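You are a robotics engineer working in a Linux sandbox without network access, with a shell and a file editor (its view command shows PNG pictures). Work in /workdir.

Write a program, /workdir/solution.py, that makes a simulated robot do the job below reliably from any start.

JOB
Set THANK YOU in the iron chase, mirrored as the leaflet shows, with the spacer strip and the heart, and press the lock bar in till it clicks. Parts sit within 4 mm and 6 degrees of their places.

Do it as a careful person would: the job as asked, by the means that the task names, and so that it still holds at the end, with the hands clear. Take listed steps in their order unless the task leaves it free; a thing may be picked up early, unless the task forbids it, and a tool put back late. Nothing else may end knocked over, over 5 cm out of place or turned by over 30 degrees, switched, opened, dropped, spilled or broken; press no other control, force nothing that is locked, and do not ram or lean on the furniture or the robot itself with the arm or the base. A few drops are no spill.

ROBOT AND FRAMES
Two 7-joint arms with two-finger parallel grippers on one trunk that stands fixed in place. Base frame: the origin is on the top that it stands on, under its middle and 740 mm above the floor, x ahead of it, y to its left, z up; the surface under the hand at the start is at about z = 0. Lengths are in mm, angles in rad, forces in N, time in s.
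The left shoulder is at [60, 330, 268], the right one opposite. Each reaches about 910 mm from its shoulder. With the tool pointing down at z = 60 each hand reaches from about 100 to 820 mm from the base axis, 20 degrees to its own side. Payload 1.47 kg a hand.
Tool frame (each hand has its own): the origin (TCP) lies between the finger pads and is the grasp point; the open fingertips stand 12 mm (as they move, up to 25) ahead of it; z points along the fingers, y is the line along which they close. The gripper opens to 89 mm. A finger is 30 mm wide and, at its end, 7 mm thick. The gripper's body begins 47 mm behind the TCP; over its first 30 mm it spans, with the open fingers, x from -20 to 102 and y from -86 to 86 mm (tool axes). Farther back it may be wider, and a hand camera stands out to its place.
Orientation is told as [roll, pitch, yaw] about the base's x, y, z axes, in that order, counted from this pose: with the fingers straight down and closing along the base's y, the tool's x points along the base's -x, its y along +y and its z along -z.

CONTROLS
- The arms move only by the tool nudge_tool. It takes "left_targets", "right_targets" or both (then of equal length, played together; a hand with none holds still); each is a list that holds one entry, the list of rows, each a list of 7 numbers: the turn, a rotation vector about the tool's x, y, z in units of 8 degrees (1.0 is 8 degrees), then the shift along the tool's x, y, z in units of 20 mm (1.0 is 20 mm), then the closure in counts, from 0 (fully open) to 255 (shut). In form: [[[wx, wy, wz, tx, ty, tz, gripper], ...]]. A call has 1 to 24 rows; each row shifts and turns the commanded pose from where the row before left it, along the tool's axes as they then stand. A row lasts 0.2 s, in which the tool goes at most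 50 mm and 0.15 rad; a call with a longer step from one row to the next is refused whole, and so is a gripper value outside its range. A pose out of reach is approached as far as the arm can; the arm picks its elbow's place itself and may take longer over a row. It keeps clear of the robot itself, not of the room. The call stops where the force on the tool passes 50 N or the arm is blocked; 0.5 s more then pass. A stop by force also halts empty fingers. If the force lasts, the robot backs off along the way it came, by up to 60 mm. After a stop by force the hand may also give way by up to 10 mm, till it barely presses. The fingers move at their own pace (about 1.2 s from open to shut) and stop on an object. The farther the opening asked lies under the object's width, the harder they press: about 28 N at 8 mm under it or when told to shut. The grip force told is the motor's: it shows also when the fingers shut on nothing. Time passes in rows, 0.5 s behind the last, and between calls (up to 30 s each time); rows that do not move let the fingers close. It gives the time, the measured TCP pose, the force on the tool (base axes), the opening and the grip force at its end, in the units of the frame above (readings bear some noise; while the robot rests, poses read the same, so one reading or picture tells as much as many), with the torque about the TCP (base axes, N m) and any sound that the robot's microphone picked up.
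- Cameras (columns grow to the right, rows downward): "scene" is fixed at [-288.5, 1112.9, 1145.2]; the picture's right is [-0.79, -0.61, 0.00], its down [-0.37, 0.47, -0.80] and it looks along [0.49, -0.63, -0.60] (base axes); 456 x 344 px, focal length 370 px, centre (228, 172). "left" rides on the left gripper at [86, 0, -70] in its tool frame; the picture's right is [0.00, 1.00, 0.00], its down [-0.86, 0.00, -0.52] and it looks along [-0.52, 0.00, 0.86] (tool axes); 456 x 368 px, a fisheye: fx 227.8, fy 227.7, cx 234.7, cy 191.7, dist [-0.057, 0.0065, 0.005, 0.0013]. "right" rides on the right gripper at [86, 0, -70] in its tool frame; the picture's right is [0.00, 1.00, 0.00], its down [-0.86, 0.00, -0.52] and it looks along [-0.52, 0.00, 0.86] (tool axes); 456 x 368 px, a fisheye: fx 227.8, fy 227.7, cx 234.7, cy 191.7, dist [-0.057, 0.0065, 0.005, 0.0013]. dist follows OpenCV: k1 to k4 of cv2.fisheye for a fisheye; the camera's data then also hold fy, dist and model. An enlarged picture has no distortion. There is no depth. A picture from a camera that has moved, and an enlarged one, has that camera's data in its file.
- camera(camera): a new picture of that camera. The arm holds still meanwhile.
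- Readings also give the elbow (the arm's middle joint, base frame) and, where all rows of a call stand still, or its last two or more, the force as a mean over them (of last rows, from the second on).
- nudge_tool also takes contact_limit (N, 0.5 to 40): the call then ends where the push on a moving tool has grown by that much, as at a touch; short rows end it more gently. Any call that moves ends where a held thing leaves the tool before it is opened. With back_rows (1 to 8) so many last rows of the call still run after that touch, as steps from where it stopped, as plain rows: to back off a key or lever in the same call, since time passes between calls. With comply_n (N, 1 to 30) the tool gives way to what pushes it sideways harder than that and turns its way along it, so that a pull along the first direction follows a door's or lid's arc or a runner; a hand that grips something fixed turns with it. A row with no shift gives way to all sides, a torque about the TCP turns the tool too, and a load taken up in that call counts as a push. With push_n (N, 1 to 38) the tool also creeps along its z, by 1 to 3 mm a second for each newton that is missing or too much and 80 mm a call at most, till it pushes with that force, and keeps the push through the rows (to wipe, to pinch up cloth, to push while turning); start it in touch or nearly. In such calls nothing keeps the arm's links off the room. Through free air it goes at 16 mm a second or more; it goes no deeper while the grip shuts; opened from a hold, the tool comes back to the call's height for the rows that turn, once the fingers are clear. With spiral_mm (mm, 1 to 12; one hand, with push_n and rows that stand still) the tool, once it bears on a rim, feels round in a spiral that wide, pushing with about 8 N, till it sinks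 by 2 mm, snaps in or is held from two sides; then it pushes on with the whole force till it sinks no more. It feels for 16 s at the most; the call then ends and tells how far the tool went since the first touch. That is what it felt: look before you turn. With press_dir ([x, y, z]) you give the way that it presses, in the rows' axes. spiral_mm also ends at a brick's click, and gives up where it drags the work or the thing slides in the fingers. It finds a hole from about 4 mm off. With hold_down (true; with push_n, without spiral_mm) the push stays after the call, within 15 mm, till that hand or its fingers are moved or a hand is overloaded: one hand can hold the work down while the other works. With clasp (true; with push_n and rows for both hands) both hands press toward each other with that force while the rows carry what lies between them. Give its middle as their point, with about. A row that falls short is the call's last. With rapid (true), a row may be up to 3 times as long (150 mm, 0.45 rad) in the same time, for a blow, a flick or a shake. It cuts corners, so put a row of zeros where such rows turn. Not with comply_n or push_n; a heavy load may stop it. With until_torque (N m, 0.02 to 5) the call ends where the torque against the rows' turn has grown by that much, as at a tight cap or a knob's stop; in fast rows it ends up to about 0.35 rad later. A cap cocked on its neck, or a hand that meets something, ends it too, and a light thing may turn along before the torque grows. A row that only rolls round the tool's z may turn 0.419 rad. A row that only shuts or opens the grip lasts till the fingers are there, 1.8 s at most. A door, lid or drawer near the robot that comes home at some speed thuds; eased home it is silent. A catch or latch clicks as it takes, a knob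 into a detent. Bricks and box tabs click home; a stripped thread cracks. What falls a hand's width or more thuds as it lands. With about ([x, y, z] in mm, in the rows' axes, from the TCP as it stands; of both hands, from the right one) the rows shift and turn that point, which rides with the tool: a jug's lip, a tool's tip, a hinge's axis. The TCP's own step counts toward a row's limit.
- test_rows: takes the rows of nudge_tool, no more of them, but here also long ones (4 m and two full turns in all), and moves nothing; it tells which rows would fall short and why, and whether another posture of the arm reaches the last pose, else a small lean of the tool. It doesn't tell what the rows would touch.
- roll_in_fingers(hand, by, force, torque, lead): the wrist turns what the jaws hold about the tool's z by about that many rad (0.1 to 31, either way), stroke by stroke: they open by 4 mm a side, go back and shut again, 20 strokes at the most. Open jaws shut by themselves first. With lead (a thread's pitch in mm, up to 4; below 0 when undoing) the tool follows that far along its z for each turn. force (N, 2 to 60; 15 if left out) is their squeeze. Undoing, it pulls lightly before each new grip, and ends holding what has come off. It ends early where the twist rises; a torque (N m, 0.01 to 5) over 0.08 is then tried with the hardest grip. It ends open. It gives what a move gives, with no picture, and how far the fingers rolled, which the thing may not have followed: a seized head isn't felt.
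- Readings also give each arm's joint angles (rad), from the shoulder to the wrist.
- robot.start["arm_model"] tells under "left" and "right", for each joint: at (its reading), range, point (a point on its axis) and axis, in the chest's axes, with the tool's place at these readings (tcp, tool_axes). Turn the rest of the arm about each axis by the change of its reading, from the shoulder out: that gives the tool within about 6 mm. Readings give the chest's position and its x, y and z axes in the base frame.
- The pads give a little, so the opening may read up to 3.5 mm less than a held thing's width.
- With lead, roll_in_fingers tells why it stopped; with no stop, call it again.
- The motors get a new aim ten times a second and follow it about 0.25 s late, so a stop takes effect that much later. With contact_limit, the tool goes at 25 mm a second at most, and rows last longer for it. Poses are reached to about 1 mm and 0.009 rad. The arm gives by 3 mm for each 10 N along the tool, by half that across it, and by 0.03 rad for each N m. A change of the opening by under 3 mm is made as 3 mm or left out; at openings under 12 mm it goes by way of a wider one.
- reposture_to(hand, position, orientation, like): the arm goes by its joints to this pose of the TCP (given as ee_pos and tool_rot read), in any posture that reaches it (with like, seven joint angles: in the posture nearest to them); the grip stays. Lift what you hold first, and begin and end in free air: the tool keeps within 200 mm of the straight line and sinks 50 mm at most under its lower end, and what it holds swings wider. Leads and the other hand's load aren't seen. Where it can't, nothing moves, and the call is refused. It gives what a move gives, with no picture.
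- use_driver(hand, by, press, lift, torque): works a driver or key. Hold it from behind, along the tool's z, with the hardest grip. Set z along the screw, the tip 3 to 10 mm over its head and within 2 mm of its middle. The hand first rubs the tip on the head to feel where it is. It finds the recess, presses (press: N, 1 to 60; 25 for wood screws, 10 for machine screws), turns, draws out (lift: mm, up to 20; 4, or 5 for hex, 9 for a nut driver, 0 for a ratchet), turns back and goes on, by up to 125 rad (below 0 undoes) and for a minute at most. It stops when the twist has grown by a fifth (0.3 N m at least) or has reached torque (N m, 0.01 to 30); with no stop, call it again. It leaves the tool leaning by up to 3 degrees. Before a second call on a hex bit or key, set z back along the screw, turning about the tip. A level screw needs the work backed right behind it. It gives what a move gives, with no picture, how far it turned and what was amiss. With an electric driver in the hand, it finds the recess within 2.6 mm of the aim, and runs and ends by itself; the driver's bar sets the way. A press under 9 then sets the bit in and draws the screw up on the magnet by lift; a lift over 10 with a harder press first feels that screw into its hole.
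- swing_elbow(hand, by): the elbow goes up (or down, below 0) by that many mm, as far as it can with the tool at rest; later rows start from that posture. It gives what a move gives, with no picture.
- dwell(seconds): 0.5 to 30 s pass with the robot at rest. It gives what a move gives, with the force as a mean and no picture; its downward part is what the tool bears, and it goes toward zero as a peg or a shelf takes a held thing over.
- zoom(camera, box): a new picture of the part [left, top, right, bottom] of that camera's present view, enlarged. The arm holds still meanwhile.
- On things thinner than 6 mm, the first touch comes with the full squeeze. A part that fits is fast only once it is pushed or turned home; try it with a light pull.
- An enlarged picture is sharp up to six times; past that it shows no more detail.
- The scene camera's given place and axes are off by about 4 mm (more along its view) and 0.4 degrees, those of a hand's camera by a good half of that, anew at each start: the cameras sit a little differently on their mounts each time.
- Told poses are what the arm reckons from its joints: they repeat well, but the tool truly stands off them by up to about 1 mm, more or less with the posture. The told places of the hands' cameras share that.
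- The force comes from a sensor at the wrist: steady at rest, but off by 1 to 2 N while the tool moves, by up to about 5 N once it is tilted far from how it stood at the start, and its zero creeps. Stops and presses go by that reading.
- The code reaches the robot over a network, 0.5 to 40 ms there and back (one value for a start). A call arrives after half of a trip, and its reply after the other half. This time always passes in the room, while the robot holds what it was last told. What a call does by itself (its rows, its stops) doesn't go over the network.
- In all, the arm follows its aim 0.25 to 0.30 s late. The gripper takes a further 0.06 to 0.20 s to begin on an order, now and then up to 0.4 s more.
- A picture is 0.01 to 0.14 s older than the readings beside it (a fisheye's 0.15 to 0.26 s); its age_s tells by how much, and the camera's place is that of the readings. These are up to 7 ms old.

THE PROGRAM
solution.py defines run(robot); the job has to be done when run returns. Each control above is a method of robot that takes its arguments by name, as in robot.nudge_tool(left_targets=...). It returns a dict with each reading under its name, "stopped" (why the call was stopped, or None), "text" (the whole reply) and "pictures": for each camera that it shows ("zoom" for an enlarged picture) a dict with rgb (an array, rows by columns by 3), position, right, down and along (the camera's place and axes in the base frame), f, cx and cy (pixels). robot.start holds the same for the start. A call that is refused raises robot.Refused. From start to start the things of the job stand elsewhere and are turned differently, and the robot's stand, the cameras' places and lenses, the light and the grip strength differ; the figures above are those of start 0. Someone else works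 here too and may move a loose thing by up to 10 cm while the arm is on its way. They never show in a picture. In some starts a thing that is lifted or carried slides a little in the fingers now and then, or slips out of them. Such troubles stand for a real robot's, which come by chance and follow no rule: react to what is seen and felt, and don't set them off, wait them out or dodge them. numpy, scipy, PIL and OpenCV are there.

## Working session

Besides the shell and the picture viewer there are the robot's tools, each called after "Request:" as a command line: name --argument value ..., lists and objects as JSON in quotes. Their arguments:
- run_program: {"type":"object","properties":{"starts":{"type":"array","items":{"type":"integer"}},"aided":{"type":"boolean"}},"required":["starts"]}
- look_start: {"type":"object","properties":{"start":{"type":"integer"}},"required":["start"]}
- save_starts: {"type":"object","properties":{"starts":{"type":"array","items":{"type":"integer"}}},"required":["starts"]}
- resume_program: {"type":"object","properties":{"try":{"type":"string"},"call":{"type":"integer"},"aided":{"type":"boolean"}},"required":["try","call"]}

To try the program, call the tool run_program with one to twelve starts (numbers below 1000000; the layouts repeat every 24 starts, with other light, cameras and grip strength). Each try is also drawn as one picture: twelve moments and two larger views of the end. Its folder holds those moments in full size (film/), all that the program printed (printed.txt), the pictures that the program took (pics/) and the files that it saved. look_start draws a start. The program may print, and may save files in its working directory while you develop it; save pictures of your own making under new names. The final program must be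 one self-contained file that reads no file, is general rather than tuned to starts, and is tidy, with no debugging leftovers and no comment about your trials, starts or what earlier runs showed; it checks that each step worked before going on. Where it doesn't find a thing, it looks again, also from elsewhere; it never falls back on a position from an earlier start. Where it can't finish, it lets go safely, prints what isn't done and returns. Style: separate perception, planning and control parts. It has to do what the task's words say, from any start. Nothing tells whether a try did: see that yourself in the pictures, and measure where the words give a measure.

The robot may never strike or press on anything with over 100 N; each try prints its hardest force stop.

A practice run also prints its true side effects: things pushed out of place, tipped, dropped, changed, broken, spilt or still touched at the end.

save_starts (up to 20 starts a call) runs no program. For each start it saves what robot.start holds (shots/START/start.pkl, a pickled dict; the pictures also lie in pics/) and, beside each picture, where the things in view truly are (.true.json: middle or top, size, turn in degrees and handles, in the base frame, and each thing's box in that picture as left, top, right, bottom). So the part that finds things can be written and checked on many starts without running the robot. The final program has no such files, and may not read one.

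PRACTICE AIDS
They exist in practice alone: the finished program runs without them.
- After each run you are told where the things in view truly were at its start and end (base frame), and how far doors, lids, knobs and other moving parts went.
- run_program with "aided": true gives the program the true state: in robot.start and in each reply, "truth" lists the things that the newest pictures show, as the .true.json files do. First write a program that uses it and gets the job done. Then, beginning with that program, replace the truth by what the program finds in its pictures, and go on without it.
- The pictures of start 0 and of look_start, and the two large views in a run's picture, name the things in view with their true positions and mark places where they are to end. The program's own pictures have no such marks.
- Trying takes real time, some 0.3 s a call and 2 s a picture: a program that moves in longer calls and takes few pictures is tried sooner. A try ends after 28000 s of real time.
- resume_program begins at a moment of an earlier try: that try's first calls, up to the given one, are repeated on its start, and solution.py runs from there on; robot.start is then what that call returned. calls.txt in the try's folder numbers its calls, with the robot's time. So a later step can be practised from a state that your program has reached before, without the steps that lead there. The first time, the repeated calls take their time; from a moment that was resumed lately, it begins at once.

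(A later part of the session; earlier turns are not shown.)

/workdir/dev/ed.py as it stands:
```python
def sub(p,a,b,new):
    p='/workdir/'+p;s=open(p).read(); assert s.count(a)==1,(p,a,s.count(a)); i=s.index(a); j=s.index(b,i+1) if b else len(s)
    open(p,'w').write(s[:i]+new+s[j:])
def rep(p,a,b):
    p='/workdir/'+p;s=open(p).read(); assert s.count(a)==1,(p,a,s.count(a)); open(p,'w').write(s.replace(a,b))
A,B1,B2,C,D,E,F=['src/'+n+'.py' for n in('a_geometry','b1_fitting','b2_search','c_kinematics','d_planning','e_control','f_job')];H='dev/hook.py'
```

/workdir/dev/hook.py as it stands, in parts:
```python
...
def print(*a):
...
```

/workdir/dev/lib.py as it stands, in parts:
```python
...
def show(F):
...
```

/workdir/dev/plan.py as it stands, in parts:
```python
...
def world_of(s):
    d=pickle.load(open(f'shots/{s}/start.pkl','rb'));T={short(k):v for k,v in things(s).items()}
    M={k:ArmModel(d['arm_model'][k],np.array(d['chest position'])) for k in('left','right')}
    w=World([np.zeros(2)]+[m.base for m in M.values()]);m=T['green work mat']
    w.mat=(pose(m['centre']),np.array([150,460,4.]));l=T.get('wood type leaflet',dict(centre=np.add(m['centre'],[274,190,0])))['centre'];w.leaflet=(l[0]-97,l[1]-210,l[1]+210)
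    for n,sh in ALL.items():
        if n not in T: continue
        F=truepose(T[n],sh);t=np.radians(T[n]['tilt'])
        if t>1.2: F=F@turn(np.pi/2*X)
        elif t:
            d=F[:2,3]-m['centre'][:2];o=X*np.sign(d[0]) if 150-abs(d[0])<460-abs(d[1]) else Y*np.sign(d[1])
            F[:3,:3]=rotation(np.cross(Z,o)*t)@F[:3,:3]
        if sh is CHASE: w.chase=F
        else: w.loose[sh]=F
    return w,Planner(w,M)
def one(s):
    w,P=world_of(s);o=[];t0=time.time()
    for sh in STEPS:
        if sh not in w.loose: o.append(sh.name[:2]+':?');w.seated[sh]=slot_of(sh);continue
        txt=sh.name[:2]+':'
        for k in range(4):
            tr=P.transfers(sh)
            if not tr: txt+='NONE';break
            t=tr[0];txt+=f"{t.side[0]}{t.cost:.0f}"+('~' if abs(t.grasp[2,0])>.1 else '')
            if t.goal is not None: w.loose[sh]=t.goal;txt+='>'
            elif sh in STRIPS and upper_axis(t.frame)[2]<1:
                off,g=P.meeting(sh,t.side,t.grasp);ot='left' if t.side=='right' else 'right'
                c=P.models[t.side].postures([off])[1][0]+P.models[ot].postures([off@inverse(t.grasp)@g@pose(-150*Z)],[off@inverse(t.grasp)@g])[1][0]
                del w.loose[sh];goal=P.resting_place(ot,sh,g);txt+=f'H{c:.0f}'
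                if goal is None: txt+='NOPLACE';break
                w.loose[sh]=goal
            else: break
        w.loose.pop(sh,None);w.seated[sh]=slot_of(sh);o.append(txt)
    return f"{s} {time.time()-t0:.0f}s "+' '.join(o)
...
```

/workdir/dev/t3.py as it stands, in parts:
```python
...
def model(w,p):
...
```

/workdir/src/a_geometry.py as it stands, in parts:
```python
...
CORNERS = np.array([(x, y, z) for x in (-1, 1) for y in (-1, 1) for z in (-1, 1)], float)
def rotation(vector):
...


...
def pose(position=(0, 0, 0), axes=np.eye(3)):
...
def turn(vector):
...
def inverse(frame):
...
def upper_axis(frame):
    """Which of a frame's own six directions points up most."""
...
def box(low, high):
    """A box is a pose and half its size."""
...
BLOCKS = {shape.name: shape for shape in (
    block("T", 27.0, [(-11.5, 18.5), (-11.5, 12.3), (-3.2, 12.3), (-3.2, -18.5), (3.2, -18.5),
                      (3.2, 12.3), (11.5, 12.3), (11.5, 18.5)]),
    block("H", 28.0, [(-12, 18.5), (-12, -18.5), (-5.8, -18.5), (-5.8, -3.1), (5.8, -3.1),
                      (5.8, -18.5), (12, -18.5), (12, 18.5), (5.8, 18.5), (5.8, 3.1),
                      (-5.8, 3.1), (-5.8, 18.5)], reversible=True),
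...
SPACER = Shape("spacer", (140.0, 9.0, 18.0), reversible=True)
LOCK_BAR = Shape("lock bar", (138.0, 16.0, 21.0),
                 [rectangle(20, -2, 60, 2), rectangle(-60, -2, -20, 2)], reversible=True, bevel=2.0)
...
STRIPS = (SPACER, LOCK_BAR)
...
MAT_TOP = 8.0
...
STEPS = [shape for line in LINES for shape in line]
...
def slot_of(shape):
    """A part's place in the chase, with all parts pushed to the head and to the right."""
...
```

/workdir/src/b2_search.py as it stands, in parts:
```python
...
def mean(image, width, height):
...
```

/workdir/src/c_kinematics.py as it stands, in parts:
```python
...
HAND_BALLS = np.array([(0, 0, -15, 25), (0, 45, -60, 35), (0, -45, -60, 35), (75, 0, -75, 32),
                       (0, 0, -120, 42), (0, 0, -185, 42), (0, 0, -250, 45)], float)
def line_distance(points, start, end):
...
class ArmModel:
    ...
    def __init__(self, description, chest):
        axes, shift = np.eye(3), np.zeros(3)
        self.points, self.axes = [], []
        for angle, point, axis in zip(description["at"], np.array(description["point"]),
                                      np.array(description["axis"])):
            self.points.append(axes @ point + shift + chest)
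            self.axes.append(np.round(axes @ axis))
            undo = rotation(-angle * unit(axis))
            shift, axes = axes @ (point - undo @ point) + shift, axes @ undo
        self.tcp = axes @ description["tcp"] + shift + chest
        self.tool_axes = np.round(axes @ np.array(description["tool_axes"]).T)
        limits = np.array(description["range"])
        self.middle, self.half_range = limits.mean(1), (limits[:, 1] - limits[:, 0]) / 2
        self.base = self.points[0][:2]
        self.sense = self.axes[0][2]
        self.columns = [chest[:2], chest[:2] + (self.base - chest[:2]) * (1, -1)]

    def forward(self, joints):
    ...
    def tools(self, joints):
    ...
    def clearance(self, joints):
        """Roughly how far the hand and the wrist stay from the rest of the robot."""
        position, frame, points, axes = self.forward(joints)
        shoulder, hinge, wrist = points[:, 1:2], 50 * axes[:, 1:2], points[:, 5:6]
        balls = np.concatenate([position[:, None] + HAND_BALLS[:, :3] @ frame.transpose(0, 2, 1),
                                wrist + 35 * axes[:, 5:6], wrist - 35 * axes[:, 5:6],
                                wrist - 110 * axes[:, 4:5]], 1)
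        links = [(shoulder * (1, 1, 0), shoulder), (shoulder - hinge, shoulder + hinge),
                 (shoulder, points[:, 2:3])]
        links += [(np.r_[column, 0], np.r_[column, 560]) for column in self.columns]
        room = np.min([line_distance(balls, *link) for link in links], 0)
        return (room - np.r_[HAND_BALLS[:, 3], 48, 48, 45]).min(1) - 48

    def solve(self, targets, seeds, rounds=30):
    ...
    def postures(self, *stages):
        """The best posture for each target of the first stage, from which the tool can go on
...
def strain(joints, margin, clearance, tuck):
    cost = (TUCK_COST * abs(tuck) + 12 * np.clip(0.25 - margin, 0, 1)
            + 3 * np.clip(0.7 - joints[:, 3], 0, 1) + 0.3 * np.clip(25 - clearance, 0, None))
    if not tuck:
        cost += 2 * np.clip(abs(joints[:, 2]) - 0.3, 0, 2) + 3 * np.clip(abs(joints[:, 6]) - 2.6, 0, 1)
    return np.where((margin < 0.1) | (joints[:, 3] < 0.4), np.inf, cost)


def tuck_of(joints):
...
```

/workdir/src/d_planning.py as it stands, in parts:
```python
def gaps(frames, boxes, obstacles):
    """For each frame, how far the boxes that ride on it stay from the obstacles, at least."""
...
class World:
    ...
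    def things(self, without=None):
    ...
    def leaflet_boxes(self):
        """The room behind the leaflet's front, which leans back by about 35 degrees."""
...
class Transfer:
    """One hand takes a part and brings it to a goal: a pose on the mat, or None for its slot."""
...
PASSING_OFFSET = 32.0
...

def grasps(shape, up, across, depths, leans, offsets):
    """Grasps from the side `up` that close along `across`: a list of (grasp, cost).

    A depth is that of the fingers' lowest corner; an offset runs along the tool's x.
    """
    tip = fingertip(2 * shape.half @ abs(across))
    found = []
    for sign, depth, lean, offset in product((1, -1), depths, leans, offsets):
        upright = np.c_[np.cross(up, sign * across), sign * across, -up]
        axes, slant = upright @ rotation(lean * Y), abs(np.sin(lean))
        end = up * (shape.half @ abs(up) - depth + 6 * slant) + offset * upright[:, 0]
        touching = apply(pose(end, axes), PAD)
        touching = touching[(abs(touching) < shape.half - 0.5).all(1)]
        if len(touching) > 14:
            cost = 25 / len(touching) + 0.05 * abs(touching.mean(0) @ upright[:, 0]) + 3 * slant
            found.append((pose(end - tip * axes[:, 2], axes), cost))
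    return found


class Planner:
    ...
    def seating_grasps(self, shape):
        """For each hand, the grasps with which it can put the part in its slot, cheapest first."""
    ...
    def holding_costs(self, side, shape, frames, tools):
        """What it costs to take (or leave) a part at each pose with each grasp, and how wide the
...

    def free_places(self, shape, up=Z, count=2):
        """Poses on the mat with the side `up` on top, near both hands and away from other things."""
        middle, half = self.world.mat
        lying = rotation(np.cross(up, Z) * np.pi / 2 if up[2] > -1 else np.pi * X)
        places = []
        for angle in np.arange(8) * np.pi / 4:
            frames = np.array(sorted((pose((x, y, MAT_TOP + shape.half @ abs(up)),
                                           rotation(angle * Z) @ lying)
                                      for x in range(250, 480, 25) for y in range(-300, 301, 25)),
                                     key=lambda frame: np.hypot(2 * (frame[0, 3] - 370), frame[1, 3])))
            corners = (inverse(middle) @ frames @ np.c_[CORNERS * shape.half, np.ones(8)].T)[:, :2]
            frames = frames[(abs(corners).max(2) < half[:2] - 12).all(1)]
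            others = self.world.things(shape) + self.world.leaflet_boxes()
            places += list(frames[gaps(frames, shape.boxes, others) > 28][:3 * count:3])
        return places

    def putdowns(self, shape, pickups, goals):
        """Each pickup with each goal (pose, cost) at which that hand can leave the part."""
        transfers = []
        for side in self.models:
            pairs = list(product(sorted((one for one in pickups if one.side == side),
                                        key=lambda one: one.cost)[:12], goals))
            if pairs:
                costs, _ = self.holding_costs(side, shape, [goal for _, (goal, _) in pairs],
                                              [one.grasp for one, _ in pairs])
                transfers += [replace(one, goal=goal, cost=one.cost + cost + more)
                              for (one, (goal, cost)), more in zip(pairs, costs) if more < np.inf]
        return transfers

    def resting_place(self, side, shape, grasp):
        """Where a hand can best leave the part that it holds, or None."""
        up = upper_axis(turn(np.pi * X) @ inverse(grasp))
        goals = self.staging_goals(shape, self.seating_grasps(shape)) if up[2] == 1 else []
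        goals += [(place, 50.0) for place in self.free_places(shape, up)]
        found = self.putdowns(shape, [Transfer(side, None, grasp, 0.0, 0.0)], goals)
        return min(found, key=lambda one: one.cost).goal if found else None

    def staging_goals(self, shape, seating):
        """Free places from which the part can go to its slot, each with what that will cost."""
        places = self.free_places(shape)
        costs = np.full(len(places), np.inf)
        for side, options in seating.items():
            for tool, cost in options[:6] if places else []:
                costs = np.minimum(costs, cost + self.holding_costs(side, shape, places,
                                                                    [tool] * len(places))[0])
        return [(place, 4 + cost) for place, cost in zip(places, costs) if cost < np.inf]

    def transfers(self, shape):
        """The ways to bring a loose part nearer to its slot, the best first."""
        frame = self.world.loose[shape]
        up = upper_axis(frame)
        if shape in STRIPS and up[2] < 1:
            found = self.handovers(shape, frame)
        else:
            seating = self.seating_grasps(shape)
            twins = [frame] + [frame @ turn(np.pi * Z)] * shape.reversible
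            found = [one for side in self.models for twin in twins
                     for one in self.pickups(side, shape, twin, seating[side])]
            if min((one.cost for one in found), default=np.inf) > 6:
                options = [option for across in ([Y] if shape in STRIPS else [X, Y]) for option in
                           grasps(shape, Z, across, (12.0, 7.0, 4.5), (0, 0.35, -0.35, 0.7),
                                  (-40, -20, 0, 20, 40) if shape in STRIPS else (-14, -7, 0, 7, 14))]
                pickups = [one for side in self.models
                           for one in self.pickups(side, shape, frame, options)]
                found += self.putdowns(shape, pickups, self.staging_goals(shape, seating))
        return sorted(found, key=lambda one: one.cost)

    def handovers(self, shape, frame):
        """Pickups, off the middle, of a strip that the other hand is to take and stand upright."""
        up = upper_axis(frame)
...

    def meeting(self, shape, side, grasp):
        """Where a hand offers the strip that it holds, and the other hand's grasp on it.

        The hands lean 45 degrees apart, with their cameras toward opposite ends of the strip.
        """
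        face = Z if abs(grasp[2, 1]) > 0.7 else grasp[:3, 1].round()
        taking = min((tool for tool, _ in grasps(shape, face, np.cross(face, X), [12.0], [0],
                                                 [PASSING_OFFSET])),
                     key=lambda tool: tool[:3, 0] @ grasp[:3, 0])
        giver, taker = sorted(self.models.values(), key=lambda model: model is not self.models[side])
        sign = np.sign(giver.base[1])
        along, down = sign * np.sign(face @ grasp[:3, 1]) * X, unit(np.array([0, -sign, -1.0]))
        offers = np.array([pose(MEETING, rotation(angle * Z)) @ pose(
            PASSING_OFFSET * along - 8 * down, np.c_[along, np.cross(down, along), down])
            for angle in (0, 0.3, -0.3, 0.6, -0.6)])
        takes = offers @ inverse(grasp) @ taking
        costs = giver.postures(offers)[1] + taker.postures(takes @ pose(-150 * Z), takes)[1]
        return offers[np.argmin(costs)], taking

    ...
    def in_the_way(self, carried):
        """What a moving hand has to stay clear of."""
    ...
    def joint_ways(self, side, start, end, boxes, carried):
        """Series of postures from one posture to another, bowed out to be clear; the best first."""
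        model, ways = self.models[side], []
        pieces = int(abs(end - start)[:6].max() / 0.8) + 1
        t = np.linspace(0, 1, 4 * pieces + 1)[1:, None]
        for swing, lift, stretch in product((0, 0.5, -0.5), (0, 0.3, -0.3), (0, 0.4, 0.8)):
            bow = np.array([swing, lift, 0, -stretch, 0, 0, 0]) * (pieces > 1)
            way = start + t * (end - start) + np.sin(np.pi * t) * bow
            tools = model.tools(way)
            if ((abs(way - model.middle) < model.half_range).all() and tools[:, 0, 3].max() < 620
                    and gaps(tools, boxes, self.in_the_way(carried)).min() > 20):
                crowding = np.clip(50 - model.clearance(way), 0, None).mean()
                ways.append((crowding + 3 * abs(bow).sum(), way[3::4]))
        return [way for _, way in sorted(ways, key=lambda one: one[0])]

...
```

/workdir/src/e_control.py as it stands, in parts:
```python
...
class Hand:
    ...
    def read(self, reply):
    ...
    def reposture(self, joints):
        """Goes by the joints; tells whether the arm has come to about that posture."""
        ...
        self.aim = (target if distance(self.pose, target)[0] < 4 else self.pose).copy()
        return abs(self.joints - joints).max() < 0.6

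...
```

Request:
run_program --starts '[6,13]'

```text
start 6: the program ran to its end; ended at 392 s after 365 calls; force stops 2, the hardest at 85 N; side effects: none; picture: runs/018_start6/film.png
truly, at the start (base frame, mm): iron chase middle [151.0, -498.0, 17.0], turned 167.0 degrees; letter t block middle [153.0, 127.0, 20.0], turned -139.0 degrees; letter h block middle [448.0, -343.0, 20.0], turned 91.0 degrees; letter a block middle [167.0, 184.0, 20.0], turned 121.0 degrees; letter n block middle [154.0, -73.0, 20.0], turned 16.0 degrees; letter k block middle [226.0, 217.0, 20.0], turned -2.0 degrees; letter y block middle [148.0, 61.0, 20.0], turned -136.0 degrees; letter o block middle [276.0, 23.0, 20.0], turned 99.0 degrees; letter u block middle [240.0, -644.0, 20.0], turned 24.0 degrees; heart block middle [346.0, -358.0, 20.0], turned -63.0 degrees; spacer strip middle [408.0, -132.0, 17.0], turned -128.0 degrees; lock bar middle [382.0, 150.0, 16.0], turned -121.0 degrees; wood type leaflet middle [588.0, -22.0, 133.0], turned -91.0 degrees; green work mat middle [303.0, -220.0, 4.0], turned -89.0 degrees; letter e block middle [213.0, -2.0, 20.0], turned -85.0 degrees; letter l block middle [295.0, 140.0, 20.0], turned -99.0 degrees
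truly, at the end (base frame, mm): iron chase middle [151.0, -498.0, 17.0], turned 167.0 degrees; letter t block middle [153.0, 127.0, 20.0], turned -139.0 degrees; letter h block middle [448.0, -343.0, 20.0], turned 91.0 degrees; letter a block middle [167.0, 184.0, 20.0], turned 121.0 degrees; letter n block middle [154.0, -73.0, 20.0], turned 16.0 degrees; letter k block middle [226.0, 217.0, 20.0], turned -2.0 degrees; letter y block middle [148.0, 61.0, 20.0], turned -136.0 degrees; letter o block middle [276.0, 23.0, 20.0], turned 99.0 degrees; letter u block middle [240.0, -644.0, 20.0], turned 24.0 degrees; heart block middle [346.0, -358.0, 20.0], turned -63.0 degrees; spacer strip middle [408.0, -132.0, 17.0], turned -128.0 degrees; lock bar middle [382.0, 150.0, 16.0], turned -121.0 degrees

start 13: the program ran to its end; ended at 418 s after 353 calls; force stops 0; side effects: none; picture: runs/018_start13/film.png
truly, at the start (base frame, mm): iron chase middle [173.0, -492.0, 18.0], turned 179.0 degrees; letter t block middle [160.0, 93.0, 20.0], turned -146.0 degrees; letter h block middle [355.0, -410.0, 20.0], turned -100.0 degrees; letter a block middle [147.0, 219.0, 18.0], turned 101.0 degrees; letter n block middle [249.0, -377.0, 20.0], turned -101.0 degrees; letter k block middle [166.0, -28.0, 20.0], turned -65.0 degrees; letter y block middle [216.0, 235.0, 20.0], turned 66.0 degrees; letter o block middle [418.0, 191.0, 20.0], turned 176.0 degrees; letter u block middle [159.0, -321.0, 20.0], turned 152.0 degrees; heart block middle [366.0, -502.0, 20.0], turned 94.0 degrees; spacer strip middle [359.0, -80.0, 17.0], turned 154.0 degrees; lock bar middle [309.0, 48.0, 16.0], turned 85.0 degrees; receipt printer plug middle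 [770.0, -370.0, 186.0], turned 90.0 degrees; outlet box middle [770.0, -370.0, 172.0], turned 90.0 degrees; butterfly seal box middle [822.0, -239.0, 180.0], turned -89.0 degrees; butterfly seal box middle [820.0, -240.0, 167.0], turned -94.0 degrees
truly, at the end (base frame, mm): iron chase middle [172.0, -492.0, 18.0], turned 179.0 degrees; letter t block middle [159.0, 93.0, 20.0], turned -146.0 degrees; letter h block middle [354.0, -410.0, 20.0], turned -100.0 degrees; letter a block middle [145.0, 219.0, 18.0], turned 101.0 degrees; letter n block middle [249.0, -377.0, 20.0], turned -101.0 degrees; letter k block middle [165.0, -28.0, 20.0], turned -65.0 degrees; letter y block middle [215.0, 235.0, 20.0], turned 67.0 degrees; letter o block middle [416.0, 191.0, 20.0], turned 176.0 degrees; letter u block middle [159.0, -321.0, 20.0], turned 152.0 degrees; heart block middle [365.0, -502.0, 20.0], turned 94.0 degrees; spacer strip middle [358.0, -80.0, 17.0], turned 154.0 degrees; lock bar middle [307.0, 48.0, 16.0], turned 86.0 degrees
```

```bash
cd /workdir && grep -B6 -A2 " ! " runs/018_start6/log.txt | cut -c1-220 | head -50; echo; for s in 6 13; do grep RES runs/018_start$s/log.txt | cut -d' ' -f4- | sed -E 's/\[ +/[/g; s/ +/ /g' ; done | awk '{print}' | sort -k2,2 -k1,1 | cut -c1-90
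```

```text
#46 56s reposture right True -1 [ 275. -569.  244.] [-1.9 -0.6  0.4  2.7 -2.  -0.9 -2.1] d0.10 [111.]
#47 57s reposture right True -1 [  98. -474.  140.] [-2.2 -0.6  0.6  2.8 -2.7 -0.9 -2.1] d0.09 [14.]
#48 57s   TEST right hand would fall short: row 2, 3, 4, 5 (row 2: the arm would meet the robot's body; short by 18.0 mm and 0.0 rad; no clear posture reaches the last pose from here; it does with the tool turned by
#48 57s RES 0 own 1 -1 149 cost 9.3 [21. 17.] [-2.2 -0.5  0.7  2.8 -2.7 -0.8 -2.1] 9s
#50 60s reposture right True -1 [ 423. -459.  170.] [-1.1 -0.2  0.4  2.5 -2.2 -0.5 -1.7] d0.04 [162.]
#51 62s reposture right True 0 [ 607. -199.  177.] [-0.3  0.2  0.3  2.2 -1.7 -0.1 -1.3] d0.01 [193.]
#52 63s   ! repost stops so far: 1, the hardest at 75 N stopped (right hand): the force on the tool passed its limit at 75 N (the readings are from after the stop); the commanded pose is now the measured one [-2.4, -3.9,
#52 63s reposture right True 0 [605.  16. 156.] [ 0.4  0.5  0.2  1.9 -1.1  0.3 -1. ] d0.10 [204.]
#53 64s   ! repost stops so far: 2, the hardest at 85 N stopped (right hand): the force on the tool passed its limit at 85 N (the readings are from after the stop); the commanded pose is now the measured one [-3.4, -1.9,
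#53 64s reposture right True 0 [607.  27. 164.] [ 0.9  0.6  0.1  1.6 -0.6  0.7 -0.6] d0.52 [203.]
#54 64s REFUSED reposture_to it found no way there; nothing moved
#54 64s reposture right False 0 [607.  27. 164.] [ 1.3  0.7  0.   1.3 -0.   1.1 -0.3] d1.04 [34.]
#55 65s   ! repost stops so far: 2, the hardest at 85 N stopped (right hand): the held thing left the tool; the commanded pose is now the measured one [-2.1, -1.8, 4.1]
#55 65s reposture right True 0 [605.  30. 172.] [ 0.9  0.2  0.1  1.6 -0.5  0.8 -0.7] d0.50 [183.]
#56 65s REFUSED reposture_to it found no way there; nothing moved
--
#330 354s reposture right False 0 [434.  68. 215.] [ 1.4  0.2 -0.   2.2 -0.1  0.5  0.3] d0.73 [6.]
#331 354s REFUSED reposture_to it found no way there; nothing moved
#331 354s reposture right False 0 [434.  68. 215.] [ 1.4  0.2 -0.   2.2 -0.1  0.5  0.3] d0.73 [6.]
#332 354s REFUSED reposture_to it found no way there; nothing moved
#332 354s reposture right False 0 [434.  68. 215.] [ 1.4  0.2 -0.   2.2 -0.1  0.5  0.3] d0.73 [6.]
#334 357s RES 1 other -1 0 151 cost 5.3 [7. 9.] [ 1.4  0.3 -0.   2.2 -0.1  0.4  0.3] 6s
#335 358s   ! nudge_ right hand out of reach, approached as far as the arm can: row 2 (row 2: the arm would meet the other arm; short by 23.0 mm and 0.0 rad) stops so far: 2, the hardest at 85 N [0.1, -0.6, 0.0]
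#336 360s reposture right True 0 [363. 143. 271.] [ 1.  -0.1  0.   2.4  0.4  0.1  0.9] d0.02 [114.]
#337 362s reposture right True 0 [ 524. -121.  356.] [ 1.  -0.4 -0.3  2.5  1.2 -0.2  1.4] d0.07 [162.]

0 other -1 0 113 cost 13.0 [-18. -18.] [1.5 0.5 0. 1.8 -0. 0.9 -1.2] 9s
0 other -1 0 120 cost 10.3 [-9. -9.] [1.3 0.6 0. 1.7 0.4 0.9 -1.6] 3s
0 other -1 0 120 cost 4.1 [11. 11.] [1.4 0.7 0. 1.5 -0. 1. 1. ] 5s
0 other -1 0 129 cost 18.7 [-37. -36.] [1.4 1. -0. 0.8 -0.2 1.5 -0.6] 5s
0 other -1 0 140 cost 5.1 [12. 12.] [1.1 0.7 0.4 1.5 -0.3 1. -2.8] 4s
0 other -1 0 145 cost 7.4 [0. 7.] [1.6 0.5 -0. 1.9 -0.8 0.8 1.9] 8s
0 other -1 0 162 cost 6.7 [3. 12.] [1.5 0.4 0. 1.8 -0.3 1.1 2.4] 6s
0 other -1 0 168 cost 0.4 [40. 40.] [1.3 0.5 -0. 1.8 0. 0.9 -2.7] 4s
0 other -1 0 175 cost 0.9 [25. 24.] [1.5 0.8 -0.2 1.3 0. 1.4 2.8] 6s
0 other -1 0 190 cost 0.0 [35. 35.] [1.4 0.7 -0. 1.5 -0.3 0.8 1.3] 3s
0 other -1 0 206 cost 12.5 [-17. -17.] [1.5 0.6 0. 1.6 -0.1 1.5 -0.1] 6s
0 other 1 0 122 cost 7.4 [0. 0.] [1.3 0.7 -0. 1.4 0.4 1.4 0.7] 5s
0 other 1 0 126 cost 20.7 [-44. -44.] [1.5 0.6 0. 1.5 -0.3 1.1 -0.9] 5s
0 other 1 0 138 cost 0.0 [33. 33.] [1.4 0.7 -0. 1.4 0. 1. 1.1] 6s
0 other 1 0 138 cost 4.8 [12. 12.] [1.5 0.7 -0.2 1.4 0.2 1. 2.8] 4s
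0 other 1 0 146 cost 8.8 [-4. 7.] [1.6 0.4 -0. 2. -0.8 0.7 1.9] 7s
0 other 1 0 149 cost 11.4 [-13. -2.] [1.6 0.5 0. 1.8 -0.6 1.1 2.2] 5s
0 other 1 0 162 cost 2.4 [17. 26.] [1.5 0.3 -0.1 2.1 -0.9 0.4 -1.5] 5s
0 other 1 0 172 cost 18.7 [-37. -28.] [1.6 0.3 0. 2. -0.4 0.9 -1. ] 9s
0 other 1 0 172 cost 19.2 [-39. -39.] [1.5 0.6 0. 1.6 -0.6 1.2 -1. ] 7s
0 other 1 0 179 cost 11.9 [-13. -12.] [1.4 1. -0. 0.9 -0.2 1.8 2.8] 6s
0 other 1 0 182 cost 19.6 [-40. -40.] [1.5 0.6 0. 1.5 -0.2 1.5 -0.2] 6s
0 other 1 0 207 cost 14.5 [-23. -20.] [1.4 1. -0. 0.9 -0.4 1.5 2.2] 6s
1 other -1 0 151 cost 5.3 [7. 9.] [1.4 0.3 -0. 2.2 -0.1 0.4 0.3] 6s
1 other -1 0 160 cost 0.0 [34. 34.] [1.3 0.7 0. 1.4 -0. 1. -0.3] 12s
1 other -1 0 199 cost 6.0 [5. 5.] [1.4 0.2 0. 2.2 -0. 0.7 -2. ] 7s
1 other 0 0 212 cost 15.9 [-28. -25.] [1.5 0.2 0. 2.2 -0.4 0.8 2.1] 4s
1 other 1 0 142 cost 0.0 [43. 43.] [1.1 0.5 0.2 1.9 0.8 0.5 -1.5] 8s
1 other 1 0 179 cost 7.0 [10. 3.] [1.9 0.3 -0.5 2.2 0.4 0.4 2.8] 5s
1 other 1 0 192 cost 0.0 [38. 42.] [1.4 0.3 0. 2.1 -0. 0.8 -0.1] 5s
0 own -1 -1 153 cost 7.0 [34. 34.] [-1.8 -0.8 1.5 2.7 -2.8 -0.8 1.6] 3s
0 own -1 1 132 cost 21.9 [-23. -23.] [1. -0.6 -0.6 2.9 2.7 -0.8 0.8] 10s
0 own -1 1 180 cost 7.1 [27. 27.] [1.1 -0.4 -0.8 2.7 2.7 -0.7 0.4] 10s
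0 own 0 -1 106 cost 24.9 [-31. -31.] [-1.6 -0.2 -0.3 3. -2.7 -0.8 0.4] 5s
0 own 0 -1 110 cost 7.2 [24. 40.] [-0.4 -0.3 1.1 2.8 -2.8 -0.9 2.7] 6s
0 own 0 -1 114 cost 14.2 [5. 4.] [0.2 -0.6 0.4 2.9 -2.9 -0.7 -2.8] 4s
0 own 0 -1 126 cost 11.7 [9. 9.] [-1.7 -0.9 1.4 2.8 -2.7 -0.9 -1.6] 5s
0 own 0 -1 134 cost 13.0 [6. 6.] [-2.3 -0.6 0.6 2.9 -2.7 -0.8 0.9] 4s
0 own 0 -1 138 cost 11.9 [9. 9.] [-1.9 -0.3 0.3 2.9 -2.7 -0.8 0.6] 8s
0 own 0 -1 152 cost 12.2 [8. 8.] [-1. -0.5 0.7 2.8 -2.7 -0.7 -1.1] 5s
0 own 0 -1 175 cost 20.0 [4. -12.] [-0.4 -0.7 0.5 3. -2.6 -0.6 2.8] 3s
0 own 0 -1 194 cost 9.6 [21. 21.] [-0.3 -0.6 0.3 3. -2.5 -0.6 -1.1] 6s
0 own 0 0 120 cost 2.5 [25. 25.] [-0.1 -0.6 0.2 3. -0.1 1.3 2.8] 3s
0 own 0 1 103 cost 22.4 [-21. -21.] [0.5 -0.7 -0.5 3. 2.7 -0.8 -0.6] 5s
0 own 0 1 124 cost 23.7 [-26. -19.] [-0.7 -1.2 -1.1 3. 2.6 -0.8 -0.9] 5s
0 own 0 1 130 cost 8.6 [20. 20.] [0.8 -0.8 -1.5 2.7 2.8 -0.9 1.4] 6s
0 own 1 -1 126 cost 15.2 [4. 1.] [-1.2 -0.6 0.6 2.9 -2.7 -0.8 0.3] 9s
0 own 1 -1 149 cost 9.3 [21. 17.] [-2.2 -0.5 0.7 2.8 -2.7 -0.8 -2.1] 9s
0 own 1 -1 153 cost 8.3 [25. 21.] [-0.2 -0.5 0.7 2.8 -2.7 -0.7 0.9] 7s
0 own 1 1 109 cost 19.2 [-16. -16.] [0.9 -1. -1.3 2.9 2.6 -0.9 -1.3] 9s
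0 own 1 1 112 cost 19.2 [-12. -12.] [1.2 -0.6 -0.5 3. 2.7 -0.8 1.9] 2s
0 own 1 1 113 cost 20.2 [-17. -17.] [0.4 -1.1 -1.2 2.9 2.6 -0.9 -1.2] 10s
0 own 1 1 183 cost 13.4 [10. 10.] [-0.3 -0.6 -0.3 3. 2.6 -0.6 0.9] 5s
1 own -1 -1 157 cost 7.0 [46. 46.] [-1.1 -0.7 1.6 2.6 -2.8 -0.9 1.8] 3s
1 own -1 -1 167 cost 8.7 [25. 27.] [-0.1 -0.5 0.1 3. -2.6 -0.7 1.3] 4s
1 own -1 -1 193 cost 7.0 [56. 52.] [-2. -0.5 1. 2.7 -2.5 -0.8 2.8] 4s
1 own -1 -1 218 cost 7.0 [80. 79.] [-0.9 -0.3 1.1 2.6 -2.7 -0.7 2.8] 2s
1 own -1 -1 224 cost 7.0 [64. 71.] [-1.7 -0.2 1.1 2.6 -2.8 -0.7 -0.6] 3s
1 own -1 -1 234 cost 7.0 [74. 85.] [-0.7 -0.2 1.2 2.5 -2.8 -0.7 -0.8] 7s
1 own -1 1 135 cost 7.0 [44. 63.] [0.1 -0.4 -1.3 2.7 2.8 -0.9 -2.4] 10s
1 own -1 1 194 cost 7.0 [57. 55.] [1. -0.3 -0.3 2.8 2.5 -0.7 2.1] 9s
1 own -1 1 196 cost 7.0 [73. 91.] [1. -0.6 -2.1 2.3 2.8 -1.1 0.6] 10s
1 own 0 -1 169 cost 7.0 [40. 33.] [-1.4 -0.4 0.8 2.8 -2.7 -0.7 2.1] 8s
1 own 0 -1 176 cost 7.1 [47. 39.] [-2.4 -0.4 0.8 2.8 -2.7 -0.7 1.4] 10s
1 own 0 -1 206 cost 7.2 [68. 66.] [-1.9 -0.3 1. 2.6 -2.8 -0.7 0.3] 6s
1 own 0 -1 220 cost 7.4 [38. 25.] [0. -0.5 0.6 2.9 -2.5 -0.5 2.6] 7s
1 own 0 -1 232 cost 7.0 [48. 35.] [-1.9 -0.5 0.6 2.8 -2.5 -0.5 -0.6] 8s
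1 own 0 0 160 cost 3.1 [30. 30.] [-1.2 -0.8 0.5 3. 0.4 1.2 2.8] 7s
1 own 0 0 248 cost 1.3 [51. 45.] [-0.2 -0.6 0.3 3. -0.6 0.8 -1.1] 6s
1 own 0 1 151 cost 7.0 [29. 29.] [-0.2 -0.2 -0.4 2.8 2.7 -0.8 2.6] 9s
1 own 0 1 156 cost 7.0 [46. 53.] [2.1 -0.5 -1.3 2.7 2.8 -0.8 1.2] 8s
1 own 0 1 162 cost 7.0 [40. 57.] [2. -0.5 -2. 2.4 2.8 -1.1 0.6] 6s
1 own 0 1 175 cost 7.0 [43. 43.] [0.1 -0.3 -0.3 2.8 2.6 -0.7 -0.8] 6s
1 own 0 1 181 cost 7.1 [51. 42.] [1.8 -0.4 -0.8 2.7 2.7 -0.7 -0.4] 7s
1 own 0 1 193 cost 7.0 [34. 36.] [1. -1. -1.2 2.8 2.6 -0.7 2.3] 6s
1 own 0 1 197 cost 7.0 [60. 56.] [1.1 -0.4 -1. 2.7 2.6 -0.8 -2.8] 7s
1 own 0 1 198 cost 7.3 [65. 57.] [-0.2 -0.3 -0.9 2.7 2.7 -0.7 2.6] 9s
1 own 0 1 205 cost 7.0 [82. 100.] [1.5 -0.6 -2.1 2.3 2.7 -1.2 0.6] 8s
1 own 0 1 205 cost 7.2 [50. 50.] [-0.2 -0.3 -1. 2.7 2.8 -0.7 0.6] 7s
1 own 0 1 228 cost 7.0 [83. 91.] [0.5 -0.2 -1.2 2.6 2.8 -0.7 1. ] 6s
1 own 0 1 235 cost 7.0 [96. 101.] [0.1 -0.2 -1.3 2.5 2.8 -0.7 -2.5] 10s
1 own 0 1 242 cost 7.0 [61. 60.] [-0. -0.4 -0.5 2.8 2.5 -0.5 1. ] 6s
1 own 1 -1 200 cost 7.0 [79. 80.] [-0.5 -0.5 1.4 2.6 -2.8 -0.8 1.6] 11s
1 own 1 -1 202 cost 7.0 [81. 83.] [-0.8 -0.5 1.4 2.6 -2.8 -0.8 -1.5] 8s
1 own 1 -1 225 cost 7.0 [88. 89.] [-1.1 -0.2 1.1 2.6 -2.8 -0.7 1.2] 8s
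1 own 1 1 167 cost 7.0 [39. 32.] [-0.1 -0.4 -0.8 2.8 2.7 -0.7 -0.1] 6s
1 own 1 1 176 cost 7.0 [41. 38.] [1.2 -0.4 -0.8 2.8 2.7 -0.7 0. ] 1s
1 own 1 1 182 cost 21.1 [-8. -18.] [-0.5 -1. -0.9 3. 2.5 -0.6 -0.5] 3s
1 own 1 1 212 cost 7.0 [76. 76.] [0.7 0. -0.2 2.7 2.4 -0.8 -0.5] 2s
1 own 1 1 219 cost 7.0 [82. 82.] [-0.5 -0. -0. 2.8 2.3 -0.7 -0.5] 3s
```

```bash
cd /workdir/dev && cat > e2.py <<'E'
from ed import *
rep(E,"        return abs(self.joints - joints).max() < 0.6","        return not self.reply[\"stopped\"] and abs(self.joints - joints).max() < 0.6")
rep(C,'''        links = [(shoulder * (1, 1, 0), shoulder), (shoulder - hinge, shoulder + hinge),
                 (shoulder, points[:, 2:3])]
        links += [(np.r_[column, 0], np.r_[column, 560]) for column in self.columns]
        room = np.min([line_distance(balls, *link) for link in links], 0)
        return (room - np.r_[HAND_BALLS[:, 3], 48, 48, 45]).min(1) - 48
''','''        links = [(shoulder * (1, 1, 0), shoulder, 76), (shoulder - hinge, shoulder + hinge, 76),
                 (shoulder, points[:, 2:3], 76)] + self.posts
        room = np.min([line_distance(balls, start, end) - radius for start, end, radius in links], 0)
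        return (room - np.r_[HAND_BALLS[:, 3], 48, 48, 45]).min(1)
''')
rep(C,'''        self.columns = [chest[:2], chest[:2] + (self.base - chest[:2]) * (1, -1)]
''','''        mast, other = chest[:2], chest[:2] + (self.base - chest[:2]) * (1, -1)
        self.posts = [(np.r_[at, low], np.r_[at, 560], radius)
                      for at, low, radius in ((mast, 0, 60), (other, 0, 55), (other, 280, 95))]
''')
rep(C,"0.3 * np.clip(25 - clearance, 0, None))","0.4 * np.clip(8 - clearance, 0, None))")
rep(D,"crowding = np.clip(50 - model.clearance(way), 0, None).mean()","crowding = np.clip(25 - model.clearance(way), 0, None).mean()")
rep(D,'''            if ((abs(way - model.middle) < model.half_range).all() and tools[:, 0, 3].max() < 620
                    and gaps(tools, boxes, self.in_the_way(carried)).min() > 20):''','''            if ((abs(way - model.middle) < model.half_range).all()
                    and gaps(tools, boxes, obstacles).min() > 20):''')
rep(D,'''        pieces = int(abs(end - start)[:6].max() / 0.8) + 1
''','''        obstacles = self.in_the_way(carried) + [box((620, -1200, 0), (1200, 1200, 500))]
        pieces = int(abs(end - start)[:6].max() / 0.8) + 1
''')
s=open('plan.py').read().replace("w.seated[sh]=slot_of(sh)","w.seated[sh]=np.array([-.7,-.7])").replace("m=T['green work mat']","m=T.get('green work mat',dict(centre=[310,{11:100,13:-200,19:150,21:200}.get(s,0),4]))")
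s=s.replace("txt+=f\"{t.side[0]}{t.cost:.0f}\"","txt+=f\"{t.side[0]}{t.cost:.0f}\"+'t'*abs(tuck_of(P.models[t.side].postures([t.frame@t.grasp])[0][0]))")
open('plan.py','w').write(s)
E
python3 e2.py; cd ..; time python3 dev/plan.py 2>&1 | tail -26
```

```text
0 10s T:l1 H:l1 A:l5~ N:l1 K:l1 sp:r1~ Y:l1 O:l1 U:r1 he:r1 lo:l2H0r1
1 12s T:l1 H:r1 A:l3~ N:l13t~>r1 K:l4~ sp:r0 Y:l1 O:l1 U:l2 he:l2 lo:l2H1l1
2 8s T:l1 H:r1 A:r5~ N:r1 K:l5~ sp:NONE Y:l2 O:l3~ U:? he:r1 lo:l3H1r1
3 9s T:l1 H:r1 A:l1 N:l3~ K:l1 sp:l0 Y:l1 O:l4~ U:r2 he:l1 lo:l2H0l1
4 9s T:r1 H:l1 A:r4~ N:r1 K:l2 sp:l5>r0 Y:l1 O:l1 U:? he:r1 lo:l2H0r1
5 9s T:l1 H:l5>l1 A:l1 N:r1 K:l3~ sp:l0 Y:l1 O:l1 U:r2 he:l1 lo:l1
6 9s T:r5~ H:r4~ A:r3~ N:r3~ K:r2 sp:r3~ Y:r6~ O:r5~ U:r4~ he:r4~ lo:l2H0r6~
7 11s T:l1 H:l1 A:r7~>l1 N:r1 K:l3~ sp:l4~ Y:r1 O:l2 U:l3~ he:l1 lo:l2H0l1
8 9s T:l1 H:l1 A:r4~ N:r1 K:l1 sp:l0 Y:l1 O:l1 U:l1 he:l1 lo:l9H1l1
9 11s T:r3~ H:r2 A:l3~ N:r1 K:l1 sp:l1~ Y:l7>r3~ O:l5~ U:l2 he:l1 lo:l2H0l1
10 10s T:r1 H:l1 A:l1 N:l1 K:l11t~ sp:l0 Y:l1 O:l1 U:l3~ he:r1 lo:l2H0l1
11 13s T:l1 H:l1 A:l1 N:r6~>l1 K:l4~ sp:l0 Y:r1 O:l1 U:l7~>l1 he:r1 lo:l2H1l1
12 11s T:l5~ H:r1 A:r1 N:r1 K:r10~>l1 sp:l1~ Y:r3~ O:l2 U:r3~ he:l1 lo:l2H0r1
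13 11s T:r4~ H:r4~ A:r9~>r3~ N:r6~ K:r2 sp:r2~ Y:r5~ O:r4~ U:r6~ he:r3~ lo:l2H0r5~
14 10s T:r1 H:r1 A:l1 N:r1 K:r1 sp:l0 Y:l1 O:l1 U:l1 he:l1 lo:l9H1l1
15 8s T:l8~>r1 H:r1 A:l3~ N:? K:l4~ sp:l1~ Y:l1 O:l3~ U:r1 he:l1 lo:NONE
16 10s T:l1 H:r1 A:r1 N:l3~ K:l1 sp:l0 Y:l22t~>l1 O:l3 U:? he:r1 lo:l2H0r2
17 10s T:l1 H:l1 A:l2 N:l4~ K:l3~ sp:l3~ Y:l2 O:r1 U:l3~ he:r1 lo:l2H0r1
18 11s T:r1 H:r1 A:l3 N:r1 K:l1 sp:l1 Y:l8~>r1 O:l2 U:r1 he:l1 lo:l2H0r1
19 10s T:NONE H:NONE A:l3~ N:r7~>r1 K:l3~ sp:l0 Y:l1 O:l5~ U:? he:l1 lo:l2H0l1
20 11s T:l1 H:l1 A:r8~>l1 N:r1 K:l1 sp:l0 Y:r1 O:l2 U:l3~ he:r1 lo:l2H0l1
21 10s T:l14~>r5~ H:r5 A:l4~ N:r1 K:l5~ sp:r0 Y:l5~ O:l4~ U:r3~ he:r1 lo:l2H0r1
22 10s T:r6~>l1 H:r1 A:l1 N:r1 K:l1 sp:l1~ Y:l1 O:r1 U:r3~ he:l1 lo:l2H0l1
23 9s T:l1 H:l1 A:l1 N:r1 K:l4~ sp:l3~ Y:l1 O:l1 U:l1 he:l1 lo:l2H0l1
real	2m4.296s
user	3m57.778s
sys	0m2.305s
```

```bash
cd /workdir/dev && cat > e3.py <<'E'
from ed import *
sub(D,'''    def free_places(self''','''    def putdowns(self''','''    def free_places(self, shape, up, count=2):
        """Poses on the mat with the side `up` on top, near both hands and away from other things."""
        middle, half = self.world.mat
        lying = rotation(np.cross(up, Z) * np.pi / 2 if up[2] > -1 else np.pi * X)
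        spots = sorted(product(range(250, 480, 25), range(-300, 301, 25)),
                       key=lambda spot: np.hypot(2 * (spot[0] - 370), spot[1]))
        others, places = self.world.things(shape) + self.world.leaflet_boxes(), []
        for angle in np.arange(8) * np.pi / 4:
            frames = np.array([pose((*spot, MAT_TOP + shape.half @ abs(up)),
                                    rotation(angle * Z) @ lying) for spot in spots])
            corners = (inverse(middle) @ frames @ np.c_[CORNERS * shape.half, np.ones(8)].T)[:, :2]
            frames = frames[(abs(corners).max(2) < half[:2] - 12).all(1)]
            places += list(frames[gaps(frames, shape.boxes, others) > 28][:3 * count:3])
        return places

''')
sub(D,'''    def resting_place(self''','''    def meeting(self''','''    def resting_place(self, side, shape, grasp):
        """Where a hand can best leave the part that it holds, or None."""
        up = upper_axis(turn(np.pi * X) @ inverse(grasp))
        goals = self.staging_goals(shape, up, self.onward_grasps(shape, up))
        goals += [(place, 50.0) for place in self.free_places(shape, up)]
        found = self.putdowns(shape, [Transfer(side, None, grasp, 0.0, 0.0)], goals)
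        return min(found, key=lambda one: one.cost).goal if found else None

    def onward_grasps(self, shape, up):
        """For each hand, the grasps that bring a part on from lying with that side up.

        With its face up it goes to its slot.  Else a strip is taken off its middle, for the other
        hand to take over, and a block by a leaning hand that can tip it upright.
        """
        if up[2] == 1:
            return self.seating_grasps(shape)
        if shape in STRIPS:
            deepest = min(2 * shape.half @ abs(up) - 2.5, 12.0)
            options = grasps(shape, up, np.cross(up, X), [deepest], [0], [PASSING_OFFSET])
        else:
            options = grasps(shape, up, np.cross(up, next_up(up)), (14.0, 9.0),
                             (0.45, -0.45, 1.1, -1.1), (-4, 0, 4))
            options = [(tool, cost) for tool, cost in options if tool[:3, 2] @ next_up(up) < 0
                       and tool[:3, 0] @ up * abs(tool[:3, 2] @ next_up(up)) > -0.25]
        return {side: options for side in self.models}

    def staging_goals(self, shape, up, onward):
        """Free places from which the part can go on, each with what that will cost."""
        places = self.free_places(shape, up)
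        costs = np.full(len(places), np.inf)
        for side, options in onward.items():
            for tool, cost in options[:6] if places else []:
                costs = np.minimum(costs, cost + self.holding_costs(side, shape, places,
                                                                    [tool] * len(places))[0])
        return [(place, 4 + cost) for place, cost in zip(places, costs) if cost < np.inf]

    def transfers(self, shape):
        """The ways to bring a loose part nearer to its slot, the best first."""
        frame = self.world.loose[shape]
        up = upper_axis(frame)
        onward = self.onward_grasps(shape, up)
        twins = [frame] + [frame @ turn(np.pi * Z)] * (shape.reversible and up[2] == 1)
        found = [one for side in self.models for twin in twins
                 for one in self.pickups(side, shape, twin, onward[side])]
        if shape.relief and up[2] < 1:
            found = self.putdowns(shape, found,
                                  [(place, -4.0) for place in self.free_places(shape, next_up(up))])
        if min((one.cost for one in found), default=np.inf) > 6:
            offsets = (-55, -40, -20, 0, 20, 40, 55) if shape in STRIPS else (-14, -7, 0, 7, 14)
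            options = [option for across in np.eye(3)
                       if across @ up == 0 and 2 * shape.half @ across < 60
                       for option in grasps(shape, up, across, (12.0, 7.0, 4.5),
                                            (0, 0.35, -0.35, 0.7), offsets)]
            pickups = [one for side in self.models
                       for one in self.pickups(side, shape, frame, options)]
            found += self.putdowns(shape, pickups, self.staging_goals(shape, up, onward))
        return sorted(found, key=lambda one: one.cost)

''')
rep(D,'''def grasps(shape''','''def next_up(up):
    """The side that a toppled block is to have on top after a quarter turn."""
    return X if up[2] else Z


def grasps(shape''')
E
python3 e3.py; cd ..; cat > dev/t13.py <<'E'
exec(open('dev/plan.py').read().split("def one")[0])
for s,sh in ((2,SPACER),(15,LOCK_BAR),(19,BLOCKS['T'])):
    w,P=world_of(s);print(s,show(w.loose[sh]),w.leaflet,[(k.name,show(F)) for k,F in w.loose.items() if k is not sh and np.linalg.norm((F-w.loose[sh])[:3,3])<110])
    for k in STEPS[:STEPS.index(sh)]: w.loose.pop(k,None);w.seated[k]=np.array([-.7,-.7])
    tr=P.transfers(sh);print(len(tr),[(t.side,round(t.cost,1),t.goal is not None) for t in tr[:3]])
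w,P=world_of(0)
for sh in (BLOCKS['T'],BLOCKS['heart']):
  for R in (np.pi/2*X,np.pi/2*Y,np.pi*X):
    F=turn(R);F[:3,3]=(330,-100,8+sh.half@abs(upper_axis(F)));w.loose[sh]=turn(0*Z)@F
    if sh.name=='heart':
        for k in STEPS[:STEPS.index(sh)]: w.loose.pop(k,None);w.seated[k]=np.array([-.7,-.7])
    o=[]
    for i in range(4):
        tr=P.transfers(sh)
        if not tr: o.append('NONE');break
        t=tr[0];o.append((t.side,round(t.cost,1),upper_axis(t.frame),(t.frame@t.grasp)[2,[0,3]].round(2),t.goal is not None and (t.goal@t.grasp)[2,[0,3]].round(2)))
        if t.goal is None: break
        w.loose[sh]=t.goal
    print(sh.name,*o,sep='\n  ')
E
python3 dev/t13.py 2>&1 | sed -E 's/array|np.float64//g'
```

```text
2 (191.0,474.0,5.0 y93.0 T90.0) ((537.0), (130.0), (550.0)) []
Traceback (most recent call last):
  File "/workdir/dev/t13.py", line 5, in <module>
    tr=P.transfers(sh);print(len(tr),[(t.side,round(t.cost,1),t.goal is not None) for t in tr[:3]])
  File "/workdir/src/d_planning.py", line 309, in transfers
    twins = [frame] + [frame @ turn(np.pi * Z)] * (shape.reversible and up[2] == 1)
                      ~~~~~~~~~~~~~~~~~~~~~~~~~~^~~~~~~~~~~~~~~~~~~~~~~~~~~~~~~~~~~
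TypeError: can't multiply sequence by non-int of type 'numpy.bool'
```

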